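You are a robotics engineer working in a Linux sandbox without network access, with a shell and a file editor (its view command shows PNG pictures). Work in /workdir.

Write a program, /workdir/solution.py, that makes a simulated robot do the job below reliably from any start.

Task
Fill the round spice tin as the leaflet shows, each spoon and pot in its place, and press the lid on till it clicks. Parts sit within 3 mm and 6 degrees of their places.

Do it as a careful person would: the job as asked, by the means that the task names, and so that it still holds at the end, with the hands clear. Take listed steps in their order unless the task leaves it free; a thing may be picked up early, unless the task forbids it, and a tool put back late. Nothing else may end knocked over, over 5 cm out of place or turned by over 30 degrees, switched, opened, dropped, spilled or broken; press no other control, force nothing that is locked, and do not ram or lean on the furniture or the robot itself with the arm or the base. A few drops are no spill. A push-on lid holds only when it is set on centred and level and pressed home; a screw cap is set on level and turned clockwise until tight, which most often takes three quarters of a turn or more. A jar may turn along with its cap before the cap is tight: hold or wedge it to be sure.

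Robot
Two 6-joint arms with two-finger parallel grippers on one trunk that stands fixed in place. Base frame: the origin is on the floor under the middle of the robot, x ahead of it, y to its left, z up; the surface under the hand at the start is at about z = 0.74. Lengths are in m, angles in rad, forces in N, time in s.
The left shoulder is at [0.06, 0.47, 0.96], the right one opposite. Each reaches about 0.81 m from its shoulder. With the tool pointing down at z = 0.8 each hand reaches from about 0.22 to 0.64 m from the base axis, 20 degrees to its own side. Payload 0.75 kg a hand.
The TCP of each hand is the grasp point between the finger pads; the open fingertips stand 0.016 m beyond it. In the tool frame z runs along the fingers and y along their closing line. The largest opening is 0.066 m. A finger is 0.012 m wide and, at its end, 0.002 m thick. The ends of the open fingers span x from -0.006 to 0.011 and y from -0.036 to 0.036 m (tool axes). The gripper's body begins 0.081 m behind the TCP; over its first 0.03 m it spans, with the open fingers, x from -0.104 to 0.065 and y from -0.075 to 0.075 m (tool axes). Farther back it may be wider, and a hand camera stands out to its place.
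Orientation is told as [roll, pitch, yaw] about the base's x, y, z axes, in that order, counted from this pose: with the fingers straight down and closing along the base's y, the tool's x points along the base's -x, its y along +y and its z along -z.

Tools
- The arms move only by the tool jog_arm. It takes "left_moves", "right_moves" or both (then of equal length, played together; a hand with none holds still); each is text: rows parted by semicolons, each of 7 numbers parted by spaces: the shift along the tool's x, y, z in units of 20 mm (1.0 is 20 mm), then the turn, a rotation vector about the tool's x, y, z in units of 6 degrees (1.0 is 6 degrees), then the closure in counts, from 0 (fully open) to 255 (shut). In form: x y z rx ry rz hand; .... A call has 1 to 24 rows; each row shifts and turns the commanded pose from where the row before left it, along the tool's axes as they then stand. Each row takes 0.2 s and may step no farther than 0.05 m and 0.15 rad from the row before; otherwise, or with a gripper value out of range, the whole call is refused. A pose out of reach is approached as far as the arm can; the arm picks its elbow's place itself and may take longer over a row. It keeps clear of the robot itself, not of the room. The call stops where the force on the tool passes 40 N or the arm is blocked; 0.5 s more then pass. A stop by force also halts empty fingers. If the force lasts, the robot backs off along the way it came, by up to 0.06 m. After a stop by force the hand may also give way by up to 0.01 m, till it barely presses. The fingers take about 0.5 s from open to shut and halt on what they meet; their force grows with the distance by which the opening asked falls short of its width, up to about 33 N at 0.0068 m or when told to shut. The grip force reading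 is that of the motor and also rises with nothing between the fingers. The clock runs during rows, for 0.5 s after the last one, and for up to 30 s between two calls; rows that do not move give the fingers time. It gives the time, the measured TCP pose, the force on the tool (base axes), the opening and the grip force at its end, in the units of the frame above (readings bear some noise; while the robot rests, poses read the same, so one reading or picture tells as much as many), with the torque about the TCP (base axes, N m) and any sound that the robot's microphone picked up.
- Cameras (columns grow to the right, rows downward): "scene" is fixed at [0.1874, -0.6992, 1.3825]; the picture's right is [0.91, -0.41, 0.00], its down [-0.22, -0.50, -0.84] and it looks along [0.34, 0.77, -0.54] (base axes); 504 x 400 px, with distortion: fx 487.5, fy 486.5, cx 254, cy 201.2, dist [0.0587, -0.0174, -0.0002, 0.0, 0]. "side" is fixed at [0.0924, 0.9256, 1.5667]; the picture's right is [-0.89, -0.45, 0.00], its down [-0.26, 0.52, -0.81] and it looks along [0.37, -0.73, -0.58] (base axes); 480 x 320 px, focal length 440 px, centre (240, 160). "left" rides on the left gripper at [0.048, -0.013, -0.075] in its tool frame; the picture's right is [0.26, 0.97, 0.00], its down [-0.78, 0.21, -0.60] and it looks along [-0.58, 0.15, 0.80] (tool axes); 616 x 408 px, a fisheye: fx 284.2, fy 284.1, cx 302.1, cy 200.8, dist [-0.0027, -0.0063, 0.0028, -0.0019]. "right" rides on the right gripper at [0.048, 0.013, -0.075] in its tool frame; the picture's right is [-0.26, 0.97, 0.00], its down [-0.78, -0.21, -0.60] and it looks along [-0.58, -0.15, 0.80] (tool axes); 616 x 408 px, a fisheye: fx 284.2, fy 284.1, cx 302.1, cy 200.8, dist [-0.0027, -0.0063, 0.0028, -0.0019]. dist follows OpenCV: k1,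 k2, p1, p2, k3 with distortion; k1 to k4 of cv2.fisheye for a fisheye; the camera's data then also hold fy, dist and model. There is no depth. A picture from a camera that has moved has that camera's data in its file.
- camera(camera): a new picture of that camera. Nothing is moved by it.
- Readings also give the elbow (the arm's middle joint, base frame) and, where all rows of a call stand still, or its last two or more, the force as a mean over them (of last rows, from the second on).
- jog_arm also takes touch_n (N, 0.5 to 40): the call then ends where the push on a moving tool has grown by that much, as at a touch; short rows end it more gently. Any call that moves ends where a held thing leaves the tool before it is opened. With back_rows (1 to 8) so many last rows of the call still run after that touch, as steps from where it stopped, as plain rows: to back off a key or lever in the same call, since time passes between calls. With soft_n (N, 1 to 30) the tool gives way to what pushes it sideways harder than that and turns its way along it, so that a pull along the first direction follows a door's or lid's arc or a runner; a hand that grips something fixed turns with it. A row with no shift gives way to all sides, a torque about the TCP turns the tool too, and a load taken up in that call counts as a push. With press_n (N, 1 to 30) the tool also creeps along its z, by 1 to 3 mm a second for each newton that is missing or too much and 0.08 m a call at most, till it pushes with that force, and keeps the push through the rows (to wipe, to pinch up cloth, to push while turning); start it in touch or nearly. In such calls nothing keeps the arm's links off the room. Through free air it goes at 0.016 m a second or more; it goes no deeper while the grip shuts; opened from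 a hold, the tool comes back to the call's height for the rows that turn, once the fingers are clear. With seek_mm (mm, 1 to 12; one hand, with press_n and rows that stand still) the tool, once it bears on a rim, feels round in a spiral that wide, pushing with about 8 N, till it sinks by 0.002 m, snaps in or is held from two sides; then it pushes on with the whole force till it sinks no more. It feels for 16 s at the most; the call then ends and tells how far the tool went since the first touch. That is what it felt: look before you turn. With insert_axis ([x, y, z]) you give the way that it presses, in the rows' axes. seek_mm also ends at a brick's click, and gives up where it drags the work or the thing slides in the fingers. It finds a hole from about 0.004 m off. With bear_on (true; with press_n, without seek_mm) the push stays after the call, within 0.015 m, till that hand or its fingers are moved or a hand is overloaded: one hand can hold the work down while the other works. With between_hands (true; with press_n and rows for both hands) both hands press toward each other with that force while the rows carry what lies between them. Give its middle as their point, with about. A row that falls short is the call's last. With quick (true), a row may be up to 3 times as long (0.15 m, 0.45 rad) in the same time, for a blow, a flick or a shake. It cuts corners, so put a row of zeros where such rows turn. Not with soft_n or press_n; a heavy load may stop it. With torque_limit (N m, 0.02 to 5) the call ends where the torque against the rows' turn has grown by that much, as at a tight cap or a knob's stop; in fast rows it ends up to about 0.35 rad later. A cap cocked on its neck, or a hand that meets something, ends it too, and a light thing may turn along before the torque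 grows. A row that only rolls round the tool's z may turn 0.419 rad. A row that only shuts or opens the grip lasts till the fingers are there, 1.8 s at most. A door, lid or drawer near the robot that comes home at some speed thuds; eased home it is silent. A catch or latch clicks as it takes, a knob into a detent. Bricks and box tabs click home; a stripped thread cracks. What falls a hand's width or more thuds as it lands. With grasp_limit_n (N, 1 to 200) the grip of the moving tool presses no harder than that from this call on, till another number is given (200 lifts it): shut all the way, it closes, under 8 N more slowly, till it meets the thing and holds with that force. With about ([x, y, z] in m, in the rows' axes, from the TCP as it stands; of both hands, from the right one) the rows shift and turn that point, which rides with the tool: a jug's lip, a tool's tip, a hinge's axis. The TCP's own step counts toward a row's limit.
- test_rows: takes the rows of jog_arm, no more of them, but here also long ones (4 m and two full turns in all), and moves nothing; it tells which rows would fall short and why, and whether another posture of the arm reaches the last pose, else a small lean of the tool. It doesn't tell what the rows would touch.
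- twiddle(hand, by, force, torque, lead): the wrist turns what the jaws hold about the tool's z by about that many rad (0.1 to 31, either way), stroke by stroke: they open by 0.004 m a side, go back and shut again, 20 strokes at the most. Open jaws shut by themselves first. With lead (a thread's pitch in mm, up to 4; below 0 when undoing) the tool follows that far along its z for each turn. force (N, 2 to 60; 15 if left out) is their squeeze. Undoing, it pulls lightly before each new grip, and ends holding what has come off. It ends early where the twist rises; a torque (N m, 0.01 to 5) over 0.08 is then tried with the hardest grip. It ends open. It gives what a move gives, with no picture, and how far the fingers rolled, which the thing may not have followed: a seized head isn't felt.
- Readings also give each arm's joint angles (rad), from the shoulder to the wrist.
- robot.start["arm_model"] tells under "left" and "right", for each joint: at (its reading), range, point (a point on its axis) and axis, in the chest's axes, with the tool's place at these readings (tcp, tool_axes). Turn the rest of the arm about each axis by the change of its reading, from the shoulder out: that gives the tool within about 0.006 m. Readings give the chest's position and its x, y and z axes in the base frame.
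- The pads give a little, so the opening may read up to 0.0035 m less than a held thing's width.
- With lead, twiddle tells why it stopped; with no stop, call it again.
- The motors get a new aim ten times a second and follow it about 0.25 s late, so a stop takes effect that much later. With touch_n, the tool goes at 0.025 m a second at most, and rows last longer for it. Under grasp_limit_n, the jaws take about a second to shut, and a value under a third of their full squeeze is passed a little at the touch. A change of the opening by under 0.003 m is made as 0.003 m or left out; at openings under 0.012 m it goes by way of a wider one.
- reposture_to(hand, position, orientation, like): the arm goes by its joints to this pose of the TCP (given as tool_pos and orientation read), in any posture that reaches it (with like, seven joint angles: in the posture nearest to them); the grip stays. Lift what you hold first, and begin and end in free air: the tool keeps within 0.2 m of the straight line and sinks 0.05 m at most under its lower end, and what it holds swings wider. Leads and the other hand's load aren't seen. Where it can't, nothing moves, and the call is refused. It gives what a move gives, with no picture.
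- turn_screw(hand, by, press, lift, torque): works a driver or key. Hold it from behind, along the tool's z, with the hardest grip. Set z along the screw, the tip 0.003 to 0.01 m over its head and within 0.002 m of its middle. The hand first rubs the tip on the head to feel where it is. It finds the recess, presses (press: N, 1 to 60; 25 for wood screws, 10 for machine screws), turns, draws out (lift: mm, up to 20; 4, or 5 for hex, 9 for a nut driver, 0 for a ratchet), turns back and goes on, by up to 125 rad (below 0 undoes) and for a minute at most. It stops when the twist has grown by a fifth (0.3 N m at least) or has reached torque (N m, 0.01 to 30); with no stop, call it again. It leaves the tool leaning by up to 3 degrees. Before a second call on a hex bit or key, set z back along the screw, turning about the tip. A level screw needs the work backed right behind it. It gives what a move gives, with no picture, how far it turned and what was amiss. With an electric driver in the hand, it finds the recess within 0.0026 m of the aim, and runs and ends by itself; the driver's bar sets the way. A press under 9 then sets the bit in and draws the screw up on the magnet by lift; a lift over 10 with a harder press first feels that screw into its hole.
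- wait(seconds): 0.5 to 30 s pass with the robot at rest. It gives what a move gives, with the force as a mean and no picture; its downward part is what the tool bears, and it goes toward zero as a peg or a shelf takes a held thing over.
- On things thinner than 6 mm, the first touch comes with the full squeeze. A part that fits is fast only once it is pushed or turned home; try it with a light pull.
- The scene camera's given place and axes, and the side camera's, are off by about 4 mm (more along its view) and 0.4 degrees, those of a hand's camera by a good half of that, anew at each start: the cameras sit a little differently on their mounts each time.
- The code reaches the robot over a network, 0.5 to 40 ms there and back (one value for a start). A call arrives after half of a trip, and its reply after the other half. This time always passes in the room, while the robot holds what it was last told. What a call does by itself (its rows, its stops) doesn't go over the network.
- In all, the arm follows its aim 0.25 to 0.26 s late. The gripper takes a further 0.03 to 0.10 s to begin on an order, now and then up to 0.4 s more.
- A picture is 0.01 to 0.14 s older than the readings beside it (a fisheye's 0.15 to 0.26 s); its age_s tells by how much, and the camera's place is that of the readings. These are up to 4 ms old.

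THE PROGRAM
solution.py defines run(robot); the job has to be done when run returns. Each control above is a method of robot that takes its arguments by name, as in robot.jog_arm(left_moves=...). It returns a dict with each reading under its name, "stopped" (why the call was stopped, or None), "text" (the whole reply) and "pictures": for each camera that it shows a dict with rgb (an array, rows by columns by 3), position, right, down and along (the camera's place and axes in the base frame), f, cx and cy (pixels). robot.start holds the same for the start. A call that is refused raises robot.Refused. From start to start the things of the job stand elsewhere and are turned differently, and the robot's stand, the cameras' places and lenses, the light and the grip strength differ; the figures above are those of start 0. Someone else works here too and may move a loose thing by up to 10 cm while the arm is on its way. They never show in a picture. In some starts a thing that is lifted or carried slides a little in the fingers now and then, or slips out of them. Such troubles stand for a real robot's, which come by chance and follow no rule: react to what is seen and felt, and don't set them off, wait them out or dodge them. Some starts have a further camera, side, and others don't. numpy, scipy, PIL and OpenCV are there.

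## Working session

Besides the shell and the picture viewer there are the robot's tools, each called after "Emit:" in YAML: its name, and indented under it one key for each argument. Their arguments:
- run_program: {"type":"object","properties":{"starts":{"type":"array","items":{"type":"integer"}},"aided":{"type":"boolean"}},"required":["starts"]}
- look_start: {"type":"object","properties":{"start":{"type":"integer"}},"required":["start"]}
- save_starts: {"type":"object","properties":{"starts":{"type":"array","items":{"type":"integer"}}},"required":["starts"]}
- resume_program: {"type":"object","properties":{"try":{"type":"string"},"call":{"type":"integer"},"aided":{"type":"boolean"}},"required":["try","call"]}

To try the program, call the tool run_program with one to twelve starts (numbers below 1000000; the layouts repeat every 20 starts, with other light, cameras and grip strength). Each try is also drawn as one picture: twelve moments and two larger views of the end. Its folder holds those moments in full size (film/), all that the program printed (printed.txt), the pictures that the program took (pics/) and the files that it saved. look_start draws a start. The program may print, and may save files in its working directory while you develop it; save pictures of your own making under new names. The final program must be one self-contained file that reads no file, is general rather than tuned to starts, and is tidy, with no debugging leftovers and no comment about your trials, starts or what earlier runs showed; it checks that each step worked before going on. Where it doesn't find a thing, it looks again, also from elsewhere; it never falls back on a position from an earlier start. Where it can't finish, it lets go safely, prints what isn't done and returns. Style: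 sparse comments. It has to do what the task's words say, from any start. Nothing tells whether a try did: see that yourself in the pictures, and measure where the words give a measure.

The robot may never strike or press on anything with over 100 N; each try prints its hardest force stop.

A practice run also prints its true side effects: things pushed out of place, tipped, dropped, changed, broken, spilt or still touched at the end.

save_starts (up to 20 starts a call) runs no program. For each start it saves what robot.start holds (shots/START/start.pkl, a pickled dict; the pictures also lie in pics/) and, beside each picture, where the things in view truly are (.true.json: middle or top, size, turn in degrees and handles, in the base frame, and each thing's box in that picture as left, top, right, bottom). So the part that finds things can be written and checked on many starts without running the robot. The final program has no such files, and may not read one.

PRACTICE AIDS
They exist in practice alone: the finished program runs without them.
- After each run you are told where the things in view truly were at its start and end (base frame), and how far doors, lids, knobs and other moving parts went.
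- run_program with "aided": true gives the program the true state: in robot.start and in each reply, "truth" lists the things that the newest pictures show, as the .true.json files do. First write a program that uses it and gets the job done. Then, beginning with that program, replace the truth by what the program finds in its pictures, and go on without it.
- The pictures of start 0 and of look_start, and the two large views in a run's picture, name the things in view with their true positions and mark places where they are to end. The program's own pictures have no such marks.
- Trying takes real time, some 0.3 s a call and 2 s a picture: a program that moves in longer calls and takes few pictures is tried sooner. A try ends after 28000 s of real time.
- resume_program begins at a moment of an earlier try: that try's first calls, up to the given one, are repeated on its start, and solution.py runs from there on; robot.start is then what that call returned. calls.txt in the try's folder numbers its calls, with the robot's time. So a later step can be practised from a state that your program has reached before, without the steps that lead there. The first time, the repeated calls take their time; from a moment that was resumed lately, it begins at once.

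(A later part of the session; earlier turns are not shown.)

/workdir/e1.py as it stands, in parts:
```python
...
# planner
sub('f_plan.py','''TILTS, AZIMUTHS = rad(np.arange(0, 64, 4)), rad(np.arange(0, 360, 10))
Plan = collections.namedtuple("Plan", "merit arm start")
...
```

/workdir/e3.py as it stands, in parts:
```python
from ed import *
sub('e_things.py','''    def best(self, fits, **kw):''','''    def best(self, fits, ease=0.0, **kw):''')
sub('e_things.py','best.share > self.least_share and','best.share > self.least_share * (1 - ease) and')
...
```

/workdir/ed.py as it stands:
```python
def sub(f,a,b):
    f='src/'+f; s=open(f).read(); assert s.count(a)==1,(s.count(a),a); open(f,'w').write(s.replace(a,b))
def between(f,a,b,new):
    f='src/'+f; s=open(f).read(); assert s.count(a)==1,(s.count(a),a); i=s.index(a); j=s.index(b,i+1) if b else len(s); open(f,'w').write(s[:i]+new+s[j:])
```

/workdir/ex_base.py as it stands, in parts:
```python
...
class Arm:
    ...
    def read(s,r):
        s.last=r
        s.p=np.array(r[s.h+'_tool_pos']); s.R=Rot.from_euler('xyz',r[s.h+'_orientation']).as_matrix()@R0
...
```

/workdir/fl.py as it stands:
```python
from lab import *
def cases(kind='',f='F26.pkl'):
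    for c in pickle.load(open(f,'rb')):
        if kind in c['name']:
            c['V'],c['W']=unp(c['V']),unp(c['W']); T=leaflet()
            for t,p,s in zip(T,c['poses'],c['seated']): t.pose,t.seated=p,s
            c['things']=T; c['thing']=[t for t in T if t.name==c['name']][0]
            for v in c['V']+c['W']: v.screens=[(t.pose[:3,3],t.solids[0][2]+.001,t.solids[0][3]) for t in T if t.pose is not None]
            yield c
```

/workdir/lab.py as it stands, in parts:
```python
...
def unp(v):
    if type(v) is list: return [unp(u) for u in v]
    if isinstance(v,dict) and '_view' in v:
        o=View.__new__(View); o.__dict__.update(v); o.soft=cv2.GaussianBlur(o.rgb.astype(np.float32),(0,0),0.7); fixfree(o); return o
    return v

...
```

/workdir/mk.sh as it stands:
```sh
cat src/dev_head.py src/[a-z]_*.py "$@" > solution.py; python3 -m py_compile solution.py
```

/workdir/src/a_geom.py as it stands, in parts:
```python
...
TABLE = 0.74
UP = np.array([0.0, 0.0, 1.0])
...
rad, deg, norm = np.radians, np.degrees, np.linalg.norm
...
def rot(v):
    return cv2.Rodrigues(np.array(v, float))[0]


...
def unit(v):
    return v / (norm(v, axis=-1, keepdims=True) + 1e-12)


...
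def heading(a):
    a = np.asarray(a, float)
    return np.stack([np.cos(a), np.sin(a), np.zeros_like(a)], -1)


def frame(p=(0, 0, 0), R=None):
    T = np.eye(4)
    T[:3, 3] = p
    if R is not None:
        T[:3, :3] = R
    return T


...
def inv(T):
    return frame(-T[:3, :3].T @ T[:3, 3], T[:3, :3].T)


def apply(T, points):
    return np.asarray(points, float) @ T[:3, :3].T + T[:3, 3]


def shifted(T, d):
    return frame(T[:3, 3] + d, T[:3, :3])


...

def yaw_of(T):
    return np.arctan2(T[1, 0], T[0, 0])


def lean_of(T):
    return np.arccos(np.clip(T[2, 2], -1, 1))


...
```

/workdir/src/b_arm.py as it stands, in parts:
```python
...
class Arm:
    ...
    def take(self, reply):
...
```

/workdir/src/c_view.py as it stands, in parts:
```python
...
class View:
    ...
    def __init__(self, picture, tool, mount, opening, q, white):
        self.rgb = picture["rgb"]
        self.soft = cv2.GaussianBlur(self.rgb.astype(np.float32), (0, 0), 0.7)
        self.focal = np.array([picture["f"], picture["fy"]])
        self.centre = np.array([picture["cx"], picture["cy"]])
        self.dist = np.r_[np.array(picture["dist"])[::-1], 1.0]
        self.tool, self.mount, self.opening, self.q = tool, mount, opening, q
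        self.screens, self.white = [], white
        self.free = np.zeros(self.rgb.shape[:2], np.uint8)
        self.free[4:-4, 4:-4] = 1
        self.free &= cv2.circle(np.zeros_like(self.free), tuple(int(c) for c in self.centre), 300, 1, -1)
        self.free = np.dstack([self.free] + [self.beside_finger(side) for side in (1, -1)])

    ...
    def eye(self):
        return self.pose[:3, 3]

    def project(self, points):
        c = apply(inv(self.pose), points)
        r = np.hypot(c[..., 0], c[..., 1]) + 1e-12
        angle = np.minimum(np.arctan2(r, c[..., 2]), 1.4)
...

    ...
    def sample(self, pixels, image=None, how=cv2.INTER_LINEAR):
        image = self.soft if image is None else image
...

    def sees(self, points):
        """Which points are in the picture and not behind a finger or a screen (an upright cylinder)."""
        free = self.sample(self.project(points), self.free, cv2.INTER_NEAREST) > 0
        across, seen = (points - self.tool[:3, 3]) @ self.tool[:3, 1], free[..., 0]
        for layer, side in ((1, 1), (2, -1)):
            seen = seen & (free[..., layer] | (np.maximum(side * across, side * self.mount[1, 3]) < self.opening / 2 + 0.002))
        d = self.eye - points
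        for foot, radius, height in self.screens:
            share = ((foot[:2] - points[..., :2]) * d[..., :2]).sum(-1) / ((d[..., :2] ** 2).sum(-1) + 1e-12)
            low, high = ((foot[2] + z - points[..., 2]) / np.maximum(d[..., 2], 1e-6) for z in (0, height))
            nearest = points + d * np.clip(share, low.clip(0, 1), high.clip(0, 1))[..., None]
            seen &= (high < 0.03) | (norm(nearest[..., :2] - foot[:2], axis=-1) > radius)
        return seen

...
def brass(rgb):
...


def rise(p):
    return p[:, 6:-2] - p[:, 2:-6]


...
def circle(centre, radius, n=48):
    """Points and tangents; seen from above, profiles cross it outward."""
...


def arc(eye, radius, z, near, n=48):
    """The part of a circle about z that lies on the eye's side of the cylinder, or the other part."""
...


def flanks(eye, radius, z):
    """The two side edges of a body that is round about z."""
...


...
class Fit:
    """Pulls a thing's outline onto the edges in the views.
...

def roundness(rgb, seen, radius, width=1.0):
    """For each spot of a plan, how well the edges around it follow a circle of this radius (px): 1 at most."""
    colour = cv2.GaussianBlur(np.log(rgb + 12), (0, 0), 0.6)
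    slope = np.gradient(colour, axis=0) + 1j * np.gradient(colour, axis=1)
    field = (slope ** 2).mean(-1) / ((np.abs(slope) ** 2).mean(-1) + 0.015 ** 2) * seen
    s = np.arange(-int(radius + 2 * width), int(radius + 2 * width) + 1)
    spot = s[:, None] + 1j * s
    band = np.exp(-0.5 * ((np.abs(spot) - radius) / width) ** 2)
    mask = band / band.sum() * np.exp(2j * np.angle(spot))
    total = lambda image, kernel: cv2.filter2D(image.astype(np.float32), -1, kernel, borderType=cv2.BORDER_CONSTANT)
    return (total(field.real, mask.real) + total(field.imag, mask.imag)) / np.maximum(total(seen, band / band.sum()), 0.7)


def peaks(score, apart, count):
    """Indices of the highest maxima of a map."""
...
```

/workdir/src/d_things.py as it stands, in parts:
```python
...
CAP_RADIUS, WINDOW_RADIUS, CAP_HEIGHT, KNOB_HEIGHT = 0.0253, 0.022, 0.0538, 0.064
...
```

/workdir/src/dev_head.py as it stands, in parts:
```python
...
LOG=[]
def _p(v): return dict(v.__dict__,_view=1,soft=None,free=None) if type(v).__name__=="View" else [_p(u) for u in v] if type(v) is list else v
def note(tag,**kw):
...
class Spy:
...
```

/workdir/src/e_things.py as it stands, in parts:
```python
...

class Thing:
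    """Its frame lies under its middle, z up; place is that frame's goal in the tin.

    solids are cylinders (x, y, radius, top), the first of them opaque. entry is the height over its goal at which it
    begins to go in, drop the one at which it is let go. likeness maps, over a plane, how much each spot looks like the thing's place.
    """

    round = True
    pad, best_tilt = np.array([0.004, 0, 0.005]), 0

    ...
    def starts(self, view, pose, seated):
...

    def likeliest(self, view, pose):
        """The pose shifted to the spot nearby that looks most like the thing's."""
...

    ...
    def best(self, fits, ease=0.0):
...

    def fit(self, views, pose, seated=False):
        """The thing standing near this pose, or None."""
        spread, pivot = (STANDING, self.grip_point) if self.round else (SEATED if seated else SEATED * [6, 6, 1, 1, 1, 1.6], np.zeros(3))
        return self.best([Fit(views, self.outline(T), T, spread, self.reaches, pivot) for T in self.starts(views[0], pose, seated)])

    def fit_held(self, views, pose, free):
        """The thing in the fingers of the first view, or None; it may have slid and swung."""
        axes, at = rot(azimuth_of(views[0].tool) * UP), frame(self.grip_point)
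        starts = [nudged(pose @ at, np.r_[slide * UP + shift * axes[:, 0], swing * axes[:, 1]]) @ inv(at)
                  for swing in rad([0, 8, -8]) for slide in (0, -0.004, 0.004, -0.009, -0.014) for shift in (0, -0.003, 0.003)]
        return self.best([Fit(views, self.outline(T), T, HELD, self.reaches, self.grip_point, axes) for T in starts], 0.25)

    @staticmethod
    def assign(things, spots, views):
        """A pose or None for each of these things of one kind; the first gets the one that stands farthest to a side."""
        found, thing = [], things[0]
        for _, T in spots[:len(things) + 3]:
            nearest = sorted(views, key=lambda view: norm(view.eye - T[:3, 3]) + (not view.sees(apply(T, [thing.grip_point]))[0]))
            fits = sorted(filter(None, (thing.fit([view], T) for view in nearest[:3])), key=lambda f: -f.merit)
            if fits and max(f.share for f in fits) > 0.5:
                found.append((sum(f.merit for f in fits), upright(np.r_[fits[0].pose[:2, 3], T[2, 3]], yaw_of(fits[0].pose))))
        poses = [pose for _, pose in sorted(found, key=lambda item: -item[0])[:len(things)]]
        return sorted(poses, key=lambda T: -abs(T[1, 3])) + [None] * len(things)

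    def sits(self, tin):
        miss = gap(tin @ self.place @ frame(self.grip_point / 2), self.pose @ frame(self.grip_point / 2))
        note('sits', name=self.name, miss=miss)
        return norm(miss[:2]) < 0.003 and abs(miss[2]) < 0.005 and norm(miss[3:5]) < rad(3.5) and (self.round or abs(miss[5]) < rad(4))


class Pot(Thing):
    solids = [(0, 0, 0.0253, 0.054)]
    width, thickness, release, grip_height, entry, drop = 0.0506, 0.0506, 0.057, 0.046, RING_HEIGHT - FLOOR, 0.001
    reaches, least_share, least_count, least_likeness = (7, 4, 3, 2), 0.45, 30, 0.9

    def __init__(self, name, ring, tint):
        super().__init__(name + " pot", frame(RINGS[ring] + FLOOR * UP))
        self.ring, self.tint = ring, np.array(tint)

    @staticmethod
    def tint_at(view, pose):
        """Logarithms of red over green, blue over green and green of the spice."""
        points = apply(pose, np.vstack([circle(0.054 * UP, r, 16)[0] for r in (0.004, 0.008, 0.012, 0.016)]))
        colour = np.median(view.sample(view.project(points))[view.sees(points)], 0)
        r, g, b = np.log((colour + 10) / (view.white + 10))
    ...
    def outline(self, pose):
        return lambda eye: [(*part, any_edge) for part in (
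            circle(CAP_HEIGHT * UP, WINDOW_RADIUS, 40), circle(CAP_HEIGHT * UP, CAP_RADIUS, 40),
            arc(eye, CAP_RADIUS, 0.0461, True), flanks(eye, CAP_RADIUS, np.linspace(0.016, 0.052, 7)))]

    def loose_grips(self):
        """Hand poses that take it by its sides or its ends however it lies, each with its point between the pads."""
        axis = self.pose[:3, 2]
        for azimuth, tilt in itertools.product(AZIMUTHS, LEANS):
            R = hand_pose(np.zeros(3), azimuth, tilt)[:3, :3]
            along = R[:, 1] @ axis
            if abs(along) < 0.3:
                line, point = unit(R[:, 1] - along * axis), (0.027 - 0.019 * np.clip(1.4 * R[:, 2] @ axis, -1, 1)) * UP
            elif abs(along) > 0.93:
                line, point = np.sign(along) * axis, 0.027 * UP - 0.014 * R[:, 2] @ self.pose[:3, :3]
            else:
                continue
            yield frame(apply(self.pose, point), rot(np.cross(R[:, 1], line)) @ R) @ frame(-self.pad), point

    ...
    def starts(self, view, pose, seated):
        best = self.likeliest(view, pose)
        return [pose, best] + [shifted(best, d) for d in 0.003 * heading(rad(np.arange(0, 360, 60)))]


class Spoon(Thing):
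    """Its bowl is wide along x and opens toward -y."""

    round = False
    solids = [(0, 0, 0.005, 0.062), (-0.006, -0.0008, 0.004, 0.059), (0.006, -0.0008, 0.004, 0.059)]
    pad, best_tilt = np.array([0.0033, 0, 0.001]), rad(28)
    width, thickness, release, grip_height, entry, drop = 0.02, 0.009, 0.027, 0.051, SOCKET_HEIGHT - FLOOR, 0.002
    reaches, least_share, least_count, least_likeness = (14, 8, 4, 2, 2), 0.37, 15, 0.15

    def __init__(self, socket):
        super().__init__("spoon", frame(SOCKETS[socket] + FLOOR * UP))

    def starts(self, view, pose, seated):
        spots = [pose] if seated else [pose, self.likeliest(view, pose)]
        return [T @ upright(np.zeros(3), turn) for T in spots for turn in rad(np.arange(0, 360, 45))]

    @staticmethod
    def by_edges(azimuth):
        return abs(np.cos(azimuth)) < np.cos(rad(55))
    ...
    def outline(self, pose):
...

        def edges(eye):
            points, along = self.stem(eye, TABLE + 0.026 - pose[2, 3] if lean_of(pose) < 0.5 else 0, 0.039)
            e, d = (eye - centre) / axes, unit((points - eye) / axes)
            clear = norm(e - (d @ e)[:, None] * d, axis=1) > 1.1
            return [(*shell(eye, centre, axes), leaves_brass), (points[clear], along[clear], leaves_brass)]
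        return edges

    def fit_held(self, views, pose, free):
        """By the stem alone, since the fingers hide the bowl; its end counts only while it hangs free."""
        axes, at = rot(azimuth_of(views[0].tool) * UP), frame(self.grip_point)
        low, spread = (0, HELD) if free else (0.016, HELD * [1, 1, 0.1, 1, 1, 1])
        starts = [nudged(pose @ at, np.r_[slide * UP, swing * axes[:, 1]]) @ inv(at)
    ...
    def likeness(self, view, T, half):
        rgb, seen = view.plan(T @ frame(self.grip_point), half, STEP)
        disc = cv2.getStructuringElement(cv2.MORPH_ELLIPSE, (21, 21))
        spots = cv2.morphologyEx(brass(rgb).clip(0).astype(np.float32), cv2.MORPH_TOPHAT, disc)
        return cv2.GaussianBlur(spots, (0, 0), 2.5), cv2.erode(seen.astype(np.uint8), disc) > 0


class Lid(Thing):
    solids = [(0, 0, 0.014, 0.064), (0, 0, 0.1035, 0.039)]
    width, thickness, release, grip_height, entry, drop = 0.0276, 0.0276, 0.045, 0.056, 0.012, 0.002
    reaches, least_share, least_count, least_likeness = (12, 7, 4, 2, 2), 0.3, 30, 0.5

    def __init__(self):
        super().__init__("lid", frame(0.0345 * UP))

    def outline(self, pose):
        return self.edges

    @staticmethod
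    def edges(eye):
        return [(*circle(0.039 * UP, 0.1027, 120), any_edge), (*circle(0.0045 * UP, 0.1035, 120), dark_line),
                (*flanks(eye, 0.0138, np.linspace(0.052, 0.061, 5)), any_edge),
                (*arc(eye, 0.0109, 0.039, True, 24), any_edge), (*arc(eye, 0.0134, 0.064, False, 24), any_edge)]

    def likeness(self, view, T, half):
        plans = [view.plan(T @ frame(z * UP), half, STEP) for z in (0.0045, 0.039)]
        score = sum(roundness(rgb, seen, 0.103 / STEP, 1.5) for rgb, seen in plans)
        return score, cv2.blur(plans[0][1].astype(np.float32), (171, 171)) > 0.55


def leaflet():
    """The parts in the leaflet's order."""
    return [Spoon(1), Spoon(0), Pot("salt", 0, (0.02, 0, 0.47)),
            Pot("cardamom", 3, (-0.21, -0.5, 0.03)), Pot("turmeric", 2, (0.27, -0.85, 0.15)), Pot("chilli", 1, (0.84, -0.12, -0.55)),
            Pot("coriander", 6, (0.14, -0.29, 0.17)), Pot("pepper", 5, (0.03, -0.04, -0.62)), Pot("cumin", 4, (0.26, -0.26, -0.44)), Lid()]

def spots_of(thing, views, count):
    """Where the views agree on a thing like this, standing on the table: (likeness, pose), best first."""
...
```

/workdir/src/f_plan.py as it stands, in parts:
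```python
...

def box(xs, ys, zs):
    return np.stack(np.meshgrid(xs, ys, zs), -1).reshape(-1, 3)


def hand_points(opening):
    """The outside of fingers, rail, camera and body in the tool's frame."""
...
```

View /workdir/v/a.png

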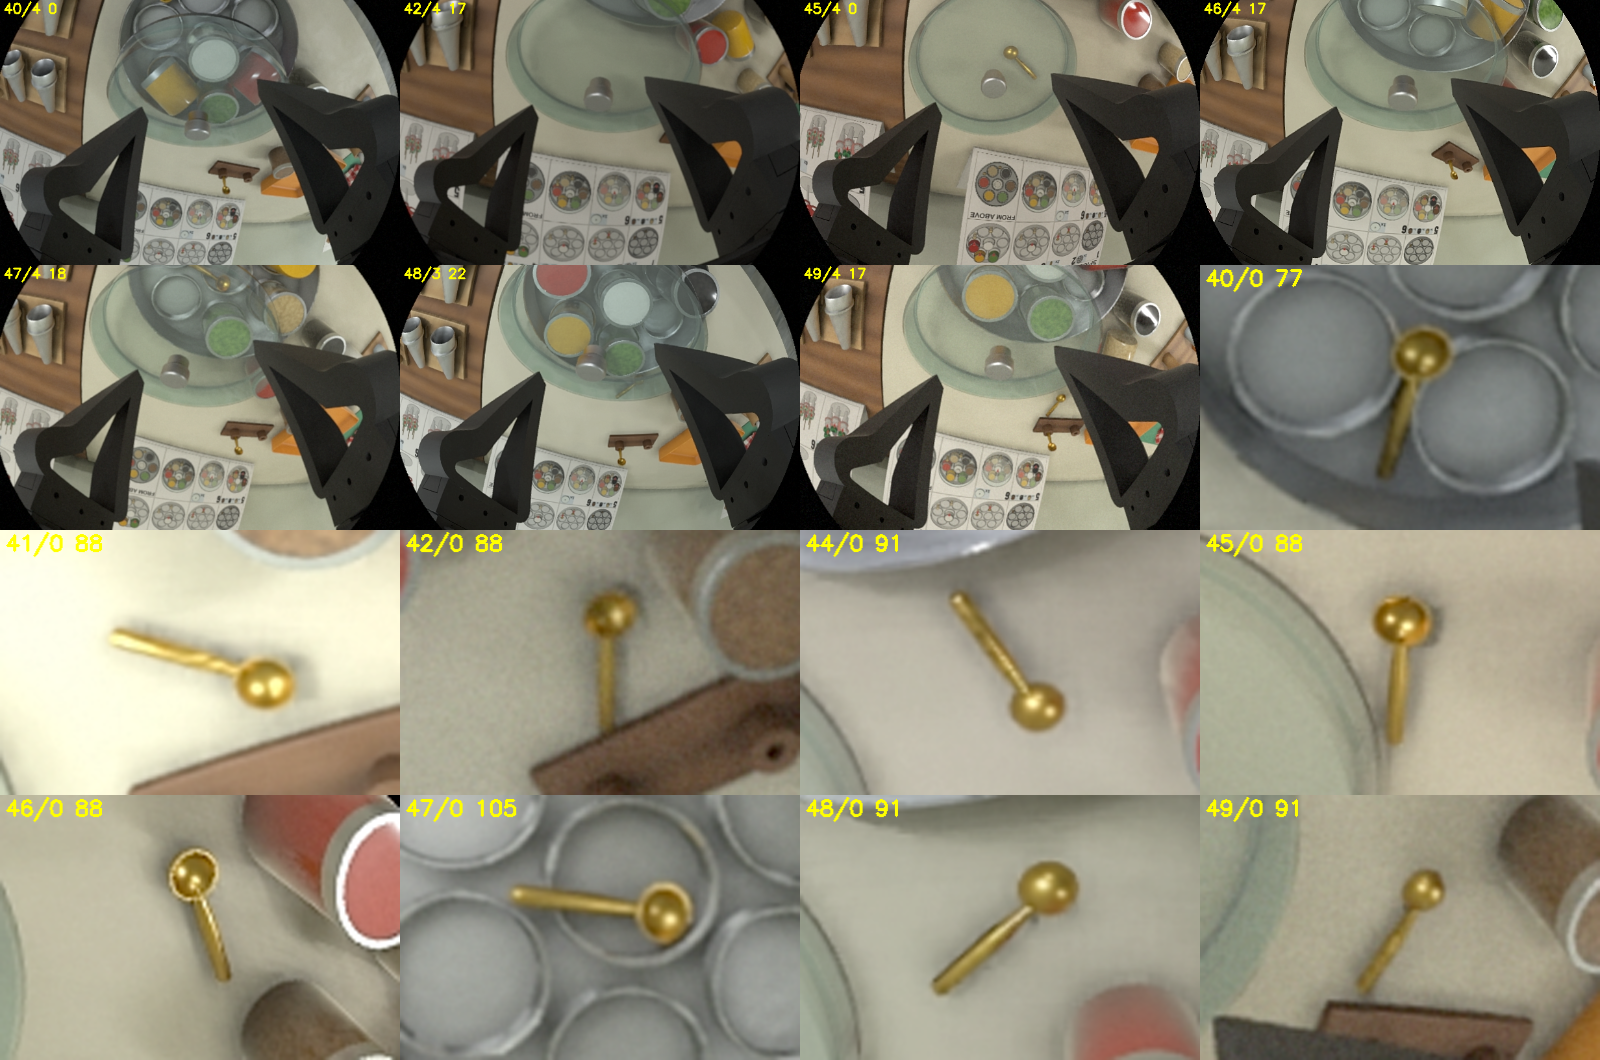

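```bash
cd /workdir && python3 - <<'E'
from ed import *
sub('c_view.py','''def roundness(rgb, seen, radius, width=1.0):
    """For each spot of a plan, how well the edges around it follow a circle of this radius (px): 1 at most."""
    colour = cv2.GaussianBlur(np.log(rgb + 12), (0, 0), 0.6)
    slope = np.gradient(colour, axis=0) + 1j * np.gradient(colour, axis=1)
    field = (slope ** 2).mean(-1) / ((np.abs(slope) ** 2).mean(-1) + 0.015 ** 2) * seen
''','''def edge_field(colour, faint):
    """Twice the angle of each pixel's slope (from down toward right) as a complex number, of size 1 on a clear edge."""
    slope = np.gradient(colour, axis=0) + 1j * np.gradient(colour, axis=1)
    return (slope ** 2).mean(-1) / ((np.abs(slope) ** 2).mean(-1) + faint ** 2)


def sweep(views, outline, poses, spot, shifts):
    """The dozen poses near the spot, each at its best shift, whose outlines meet the most edges."""
    total, count = np.zeros((len(poses), len(shifts))), np.full((len(poses), 1), 30)
    for view in views:
        field = edge_field(np.log(view.soft + 12), 0.025)
        maps = [(field * np.exp(2j * np.pi * k / 8)).real.clip(0).astype(np.float32) for k in range(8)]
        maps = np.array([cv2.GaussianBlur(cv2.dilate(m, np.ones((3, 3), np.uint8)), (0, 0), 0.8) for m in maps])
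        steps = (view.project(spot + shifts) - view.project(spot)).round().astype(int) @ [1, maps.shape[2]]
        for i, T in enumerate(poses):
            parts = outline(T)(apply(inv(T), view.eye))
            points, along = (np.vstack([part[k] for part in parts]) for k in (0, 1))
            seen = view.sees(apply(T, points))
            at, ahead = (view.project(apply(T, p[seen])) for p in (points, points + 1e-4 * along))
            way = np.round(np.arctan2(*(ahead - at).T[::-1]) * 8 / np.pi).astype(int) % 8
            index = np.ravel_multi_index((way, *at.round().astype(int).T[::-1]), maps.shape, "clip")
            total[i] += maps.take(index[:, None] + steps, mode="clip").sum(0)
            count[i] += len(at)
    return [shifted(poses[i], shifts[total[i].argmax()]) for i in np.argsort(-(total / count).max(1))[:12]]


def nearest(views, point):
    """The views, first those that show the point's surroundings from nearby."""
    return sorted(views, key=lambda view: norm(view.eye - point) - view.sees(circle(point, 0.02, 12)[0]).mean())


def roundness(rgb, seen, radius, width=1.0):
    """For each spot of a plan, how well the edges around it follow a circle of this radius (px): 1 at most."""
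    field = edge_field(cv2.GaussianBlur(np.log(rgb + 12), (0, 0), 0.6), 0.015) * seen
''')
sub('a_geom.py','''def yaw_of(T):''','''def box(xs, ys, zs):
    return np.stack(np.meshgrid(xs, ys, zs), -1).reshape(-1, 3)


def yaw_of(T):''')
sub('f_plan.py','''def box(xs, ys, zs):
    return np.stack(np.meshgrid(xs, ys, zs), -1).reshape(-1, 3)


''','')
sub('c_view.py','''            nearest = points + d * np.clip(share, low.clip(0, 1), high.clip(0, 1))[..., None]
            seen &= (high < 0.03) | (norm(nearest[..., :2] - foot[:2], axis=-1) > radius)''','''            closest = points + d * np.clip(share, low.clip(0, 1), high.clip(0, 1))[..., None]
            seen &= (high < 0.03) | (norm(closest[..., :2] - foot[:2], axis=-1) > radius)''')
sub('e_things.py','''        return self.best([Fit(views, self.outline(T), T, spread, self.reaches, pivot) for T in self.starts(views[0], pose, seated)])
''','''        starts = self.starts(views[0], pose, seated) if stands(pose) else around(pose)
        return self.best([Fit(views, self.outline(T), T, spread, self.reaches, pivot) for T in starts])
''')
sub('e_things.py','''        """The thing standing near this pose, or None."""''','''        """The thing at rest near this pose, or None."""''')
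sub('e_things.py','''class Thing:
''','''def stands(pose):
    return lean_of(pose) < rad(10)


def around(pose):
    return [pose] + [shifted(pose, d) for d in 0.003 * heading(rad(np.arange(0, 360, 60)))]


class Thing:
''')
sub('e_things.py','''        best = self.likeliest(view, pose)
        return [pose, best] + [shifted(best, d) for d in 0.003 * heading(rad(np.arange(0, 360, 60)))]''','''        return [pose] + around(self.likeliest(view, pose))''')
sub('e_things.py','''            nearest = sorted(views, key=lambda view: norm(view.eye - T[:3, 3]) + (not view.sees(apply(T, [thing.grip_point]))[0]))
            fits = sorted(filter(None, (thing.fit([view], T) for view in nearest[:3])), key=lambda f: -f.merit)''','''            fits = (thing.fit([view], T) for view in nearest(views, apply(T, thing.grip_point))[:3])
            fits = sorted(filter(None, fits), key=lambda f: -f.merit)''')
sub('e_things.py','''    def sits(self, tin):''','''    def resting(self, R, spot):
        """The pose, turned like this, in which it touches the table with its middle over the spot."""
        lowest = min(R[2] @ [x, y, z] - radius * np.sin(lean_of(R)) for x, y, radius, top in self.solids for z in (0, top))
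        return frame(np.r_[(spot - R @ self.middle)[:2], TABLE - lowest], R)

    def haunts(self, views):
        """Where the views agree on the thing's colour."""
        points, total, weight = box(np.arange(0.2, 0.72, 0.004), np.arange(-0.34, 0.34, 0.004), TABLE + self.levels), -1.5, 0.5
        points = points.reshape(170, -1, 3)
        for view in views:
            seen = view.sees(points) & (unit(view.eye - points)[..., 2] > 0.6)
            hue = cv2.GaussianBlur(self.hue(view), (0, 0), 140 * self.width)
            total, weight = total + seen * np.log(view.sample(view.project(points), hue) + 0.03), weight + seen
        score, points = np.exp(total / weight).reshape(170, 130, -1), points.reshape(170, 130, -1, 3)
        return [points[s][score[s].argmax()] for s in peaks(score.max(-1) - 0.35 * score.max(), 5, 6)]

    def evidence(self, views, pose):
        """How well edges and colours bear out the thing near this pose, and where."""
        pose = Fit(views, self.outline(pose), pose, [0.004] * 3 + [0.15] * 3, (5, 3, 2), self.middle).pose
        fits = [Fit([view], self.outline(pose), pose, [0.001] * 3 + [0.02] * 3, (3, 2), self.middle) for view in views]
        edges = sum(fit.merit * fit.seen for fit in fits) / (30 + sum(fit.seen for fit in fits))
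        return edges + self.colouring(views, [fit.pose for fit in fits]), pose

    def colouring(self, views, poses):
        """Reward for the thing's colour where it belongs, less a charge for that colour where it does not."""
        own, other = [], [0.5]
        for view, T in zip(views, poses):
            hue = self.hue(view)
            for values, points in zip((own, other), self.marks(apply(inv(T), view.eye))):
                if len(points):
                    values.extend(view.sample(view.project(apply(T, points)), hue)[view.sees(apply(T, points))])
        return 0.4 * sum(own) / (len(own) + 2) - 0.3 * sum(other) / (len(other) + 1)

    def search(self, views, tin):
        """The thing's pose however it has fallen, or None."""
        turns = [rot(a * UP) @ rot([lean, 0, 0]) for lean in self.leans
                 for a in np.linspace(0, 2 * np.pi, 1 + int(self.bearings * abs(np.sin(lean))), endpoint=False)]
        steps, place = 0.003 * np.arange(-5, 6), tin @ self.place
        near = nearest(views, apply(place, self.middle))[:4]
        found = [self.evidence(near, T) for T in self.starts(near[0], place, True)]
        for spot in self.haunts(views):
            near = nearest(views, spot)[:4]
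            poses = sweep(near, self.outline, [self.resting(R, spot) for R in turns], spot, box(steps, steps, self.lifts))
            found += [self.evidence(near, T) for T in poses]
        merit, pose = max(found, key=lambda item: item[0])
        note('search', name=self.name, found=found, T=pose, merit=merit, v=nearest(views, apply(pose, self.middle))[0])
        return pose if merit > self.least_evidence else None

    def sits(self, tin):''')
sub('e_things.py','''least_likeness = (7, 4, 3, 2), 0.45, 30, 0.9
''','''least_likeness = (7, 4, 3, 2), 0.45, 30, 0.9
    middle, leans, bearings, least_evidence = 0.027 * UP, rad(np.arange(0, 181, 12)), 30, 0.45
    levels, lifts = np.arange(0.026, 0.12, 0.012), [0, 0.004, 0.008, 0.012, 0.016, 0.053, 0.057]
''')
between('e_things.py','''    @staticmethod
    def tint_at(''','''    @staticmethod
    def assign(things, spots, views):
        costs''','''    @staticmethod
    def tint_of(rgb, white):
        """Logarithms of red over green, blue over green and green."""
        return np.log((rgb + 10) / (white + 10)) @ [[1, 0, 0], [-1, -1, 1], [0, 1, 0]]

    @staticmethod
    def tint_at(view, pose):
        points = apply(pose, np.vstack([circle(0.054 * UP, r, 16)[0] for r in (0.004, 0.008, 0.012, 0.016)]))
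        return Pot.tint_of(np.median(view.sample(view.project(points))[view.sees(points)], 0), view.white)

    def unlike(self, tint):
        return norm((tint - self.tint) / [0.08 + 0.1 * abs(self.tint[0]), 0.07 + 0.3 * abs(self.tint[1]), 0.25], axis=-1)

    def hue(self, view):
        if self.name not in view.hues:
            view.hues[self.name] = np.exp(-0.4 * self.unlike(self.tint_of(view.soft, view.white)) ** 2).astype(np.float32)
        return view.hues[self.name]

    def marks(self, eye):
        """Points that show the spice, and points of the steel cap."""
        steep = unit(eye - self.middle)[2]
        side = CAP_RADIUS * heading(np.arctan2(eye[1], eye[0]) + np.linspace(-0.7, 0.7, 7))
        spice = [p + z * UP for p in side for z in (0.008, 0.02, 0.04) if abs(steep) < 0.8]
        cap = [p + 0.05 * UP for p in side if abs(steep) < 0.8]
        spice += [p for p in circle((steep > 0) * CAP_HEIGHT * UP, 0.012, 12)[0] if abs(steep) > 0.4]
        return spice, cap + [p for p in circle(CAP_HEIGHT * UP, 0.0237, 16)[0] if steep > 0.4]

''')
between('e_things.py','''        return lambda eye: [(*part, any_edge) for part in (''','''    def loose_grips''','''        def edges(eye):
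            top = [circle(CAP_HEIGHT * UP, radius, 40) for radius in (WINDOW_RADIUS, CAP_RADIUS)]
            parts = (top if eye[2] > CAP_HEIGHT else [arc(eye, CAP_RADIUS, CAP_HEIGHT, True, 40)]) + [arc(eye, CAP_RADIUS, 0.0461, True)]
            if stands(pose):
                parts += [flanks(eye, CAP_RADIUS, np.linspace(0.016, 0.052, 7))]
            else:
                parts += [flanks(eye, CAP_RADIUS, np.linspace(0.004, 0.052, 12)), arc(eye, 0.0248, 0.001, eye[2] > 0, 40)]
            return [(*part, any_edge) for part in parts]
        return edges

''')
sub('e_things.py','''least_likeness = (14, 8, 4, 2, 2), 0.37, 15, 0.15
''','''least_likeness = (14, 8, 4, 2, 2), 0.37, 15, 0.15
    middle, leans, bearings, least_evidence = 0.051 * UP, rad(np.r_[66:115:12, -114:-65:12]), 60, 0.45
    levels, lifts = np.arange(0.004, 0.04, 0.006), [-0.001, 0.003, 0.007, 0.011]
''')
sub('e_things.py','''        disc = cv2.getStructuringElement(cv2.MORPH_ELLIPSE, (21, 21))
        spots = cv2.morphologyEx(brass(rgb).clip(0).astype(np.float32), cv2.MORPH_TOPHAT, disc)
        return cv2.GaussianBlur(spots, (0, 0), 2.5), cv2.erode(seen.astype(np.uint8), disc) > 0
''','''        return cv2.GaussianBlur(small_brass(rgb, 21), (0, 0), 2.5), cv2.erode(seen.astype(np.uint8), disc(21)) > 0

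    def hue(self, view):
        if self.name not in view.hues:
            view.hues[self.name] = np.minimum(small_brass(view.soft, 31) / 0.25, 1)
        return view.hues[self.name]

    def marks(self, eye):
        """Points on the spoon, and points beside it."""
        z = np.arange(0.004, 0.06, 0.004)
        return z[:, None] * UP, flanks(eye, np.where(z < 0.038, 0.007, 0.014), z)[0]
''')
sub('c_view.py','''def rise(p):''','''def disc(size):
    return cv2.getStructuringElement(cv2.MORPH_ELLIPSE, (size, size))


def small_brass(rgb, size):
    return cv2.morphologyEx(brass(rgb).clip(0).astype(np.float32), cv2.MORPH_TOPHAT, disc(size))


def rise(p):''')
sub('c_view.py','''self.screens, self.white = [], white''','''self.screens, self.hues, self.white = [], {}, white''')
sub('e_things.py','''least_likeness = (12, 7, 4, 2, 2), 0.3, 30, 0.5
''','''least_likeness = (12, 7, 4, 2, 2), 0.3, 30, 0.4
    middle, leans, bearings, least_evidence = 0.03 * UP, rad(np.arange(0, 30, 3)), 110, 0.25
    lifts = [0, 0.004, 0.008, 0.016, 0.024, 0.032]
''')
sub('e_things.py','''        return score, cv2.blur(plans[0][1].astype(np.float32), (171, 171)) > 0.55
''','''        return score, cv2.blur(plans[0][1].astype(np.float32), (171, 171)) > 0.55

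    def haunts(self, views):
        return [T[:3, 3] + 0.05 * UP for _, T in spots_of(self, views, 6)]

    def colouring(self, views, poses):
        return 0
''')
s=open('lab.py').read().replace("o.__dict__.update(v); o.soft","o.__dict__.update(v); o.hues={}; o.soft"); open('lab.py','w').write(s)
s=open('src/dev_head.py').read().replace("soft=None,","soft=None,hues=None,"); open('src/dev_head.py','w').write(s)
E
cat > an72.py <<'E'
from fl import *
import lab,time
R={}
lab.note=lambda t,**k:R.update({t:k})
for c in cases(sys.argv[1]):
    t0=time.time(); th=c['thing']; th.search(c['V'],c['tin']); F=sorted(R['search']['found'],key=lambda f:-f[0]); m={'spoon':.031,'lid':.032}.get(c['name'],.027)*UP
    b=F[0][1]; F=[F[0]]+[f for f in F if norm(f[1][:3,3]-b[:3,3])>.02 and norm(apply(f[1],m)-apply(b,m))<.02][:1]+[f for f in F if norm(apply(f[1],m)-apply(b,m))>.02][:1]
    print(c['id'],c['name'][:5],c['tilt'],'%ds'%(time.time()-t0),' | '.join('%.2f d%d l%d %s'%(s,1e3*norm(apply(T,m)-c['c']),deg(lean_of(T)),'%+.1f'%T[2,1] if not th.round else '') for s,T in F),flush=True)
E
(python3 an72.py pot > v/o1.txt 2>&1 &  python3 an72.py spoon; python3 an72.py lid; wait); cat v/o1.txt
```

```text
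40/0 spoon 77 17s 0.86 d3 l71 +0.9 | 0.37 d124 l67 -0.9
41/0 spoon 88 17s 0.89 d2 l86 +1.0 | 0.38 d370 l96 +1.0
42/0 spoon 88 16s 0.82 d4 l89 -1.0 | 0.45 d11 l86 -1.0 | 0.45 d374 l66 +0.9
44/0 spoon 91 17s 0.93 d2 l87 +1.0 | 0.41 d212 l65 -0.9
45/0 spoon 88 16s 0.95 d2 l82 +1.0 | 0.55 d5 l87 +1.0 | 0.42 d251 l70 +0.9
46/0 spoon 88 16s 0.93 d2 l83 +1.0 | 0.50 d2 l90 -1.0 | 0.41 d280 l90 -1.0
47/0 spoon 105 15s 0.80 d2 l100 -1.0 | 0.52 d1 l75 -1.0 | 0.39 d79 l75 -1.0
48/0 spoon 91 15s 0.99 d1 l90 +1.0 | 0.54 d5 l91 +1.0 | 0.37 d245 l88 -1.0
49/0 spoon 91 15s 1.07 d1 l90 +1.0 | 0.42 d320 l86 -1.0
40/4 lid 0 14s 0.47 d284 l18  | 0.26 d234 l6 
42/4 lid 17 10s 0.45 d2 l15  | 0.22 d168 l7 
45/4 lid 0 12s 0.58 d2 l0  | 0.24 d229 l2 
46/4 lid 17 12s 0.52 d0 l16  | 0.20 d112 l2 
47/4 lid 18 9s 0.24 d104 l1  | 0.21 d106 l5 
48/3 lid 22 13s 0.18 d48 l0  | 0.17 d29 l14 
49/4 lid 17 13s 0.50 d1 l16  | 0.22 d108 l5 
40/1 turme 107 5s 0.73 d0 l107  | 0.51 d3 l74  | 0.24 d422 l143 
40/2 chill 107 3s 0.73 d0 l108  | 0.62 d5 l78  | 0.18 d113 l3 
40/3 coria 0 11s 0.78 d0 l0  | 0.70 d1 l179  | 0.42 d146 l51 
41/1 salt  34 12s 0.62 d2 l32  | 0.48 d2 l146  | 0.43 d366 l37 
42/1 carda 0 3s 0.65 d4 l8  | 0.56 d2 l179 
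42/2 turme 90 3s 0.58 d2 l89  | 0.35 d10 l114  | 0.18 d186 l7 
42/3 chill 0 3s 0.51 d1 l0  | 0.50 d3 l178  | 0.21 d191 l8 
45/1 carda 0 4s 0.72 d1 l0  | 0.61 d1 l179 
45/2 turme 72 5s 0.73 d1 l71  | 0.51 d4 l121  | 0.26 d59 l60 
45/3 chill 0 3s 0.57 d1 l3  | 0.51 d2 l175  | 0.26 d209 l4 
46/1 salt  72 12s 0.72 d0 l73  | 0.62 d6 l108  | 0.40 d162 l119 
46/2 carda 0 3s 0.57 d2 l4  | 0.51 d2 l179  | 0.19 d148 l12 
46/3 turme 63 3s 0.73 d1 l62  | 0.53 d3 l126  | 0.19 d113 l4 
47/1 turme 180 10s 0.50 d2 l176  | 0.31 d1 l6  | 0.41 d237 l4 
47/2 chill 0 3s 0.59 d2 l2  | 0.52 d4 l178  | 0.20 d214 l14 
47/3 coria 0 11s 0.76 d1 l1  | 0.65 d1 l176  | 0.45 d286 l141 
48/1 peppe 0 11s 0.63 d1 l1  | 0.43 d0 l175  | 0.48 d135 l163 
48/2 cumin 0 11s 0.63 d2 l3  | 0.58 d1 l168  | 0.46 d158 l135 
49/1 turme 0 3s 0.60 d2 l0  | 0.42 d11 l32 
49/2 chill 0 3s 0.27 d33 l131  | 0.26 d54 l59 
49/3 coria 90 11s 0.66 d1 l90  | 0.43 d8 l108  | 0.39 d161 l61 
```

```bash
cd /workdir && cat > an73.py <<'E'
from fl import *
import lab,time
R={}
lab.note=lambda t,**k:R.update({t:k})
for c in cases(''):
    if c['id'] not in('47/4','48/3','49/2'): continue
    th=c['thing']; H=th.haunts(c['V']); print(c['id'],[(1e3*(h-c['c'])).round() for h in H])
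    th.haunts=lambda v:[c['c']+[.005,.005,0]]; th.search(c['V'],c['tin']); F=sorted(R['search']['found'],key=lambda f:-f[0]); print([(round(s,2),round(deg(lean_of(T))),(1e3*(apply(T,th.middle)-c['c'])).round()) for s,T in F[:3]])
    print([(t.name[:4],(1e3*(t.pose[:3,3]-c['c'])).round()) for t in c['things'] if t.pose is not None and c['id']=='49/2' and norm(t.pose[:2,3]-c['c'][:2])<.08])
E
python3 an73.py
```

```text
47/4 [array([-99.,  10., -13.]), array([ 75., 447., -13.])]
[(np.float64(0.44), 18, array([-2.,  1., -3.])), (np.float64(0.43), 18, array([-2.,  1., -3.])), (np.float64(0.43), 18, array([-2.,  1., -3.]))]
[]
48/3 [array([-44.,  39., -18.]), array([140., 421., -18.]), array([-66., 417., -18.]), array([ -8.,  41., -18.])]
[(np.float64(0.45), 21, array([-1., -1., -3.])), (np.float64(0.44), 21, array([-1., -0., -3.])), (np.float64(0.44), 21, array([-1., -1., -3.]))]
[]
49/2 [array([-2.,  1., 25.])]
[(np.float64(0.39), 7, array([-2., -1.,  0.])), (np.float64(0.36), 9, array([-2., -3., -1.])), (np.float64(0.35), 10, array([-3.,  1.,  1.]))]
[('salt', array([-44.,   0., -82.])), ('card', array([  8.,  35., -81.]))]
```

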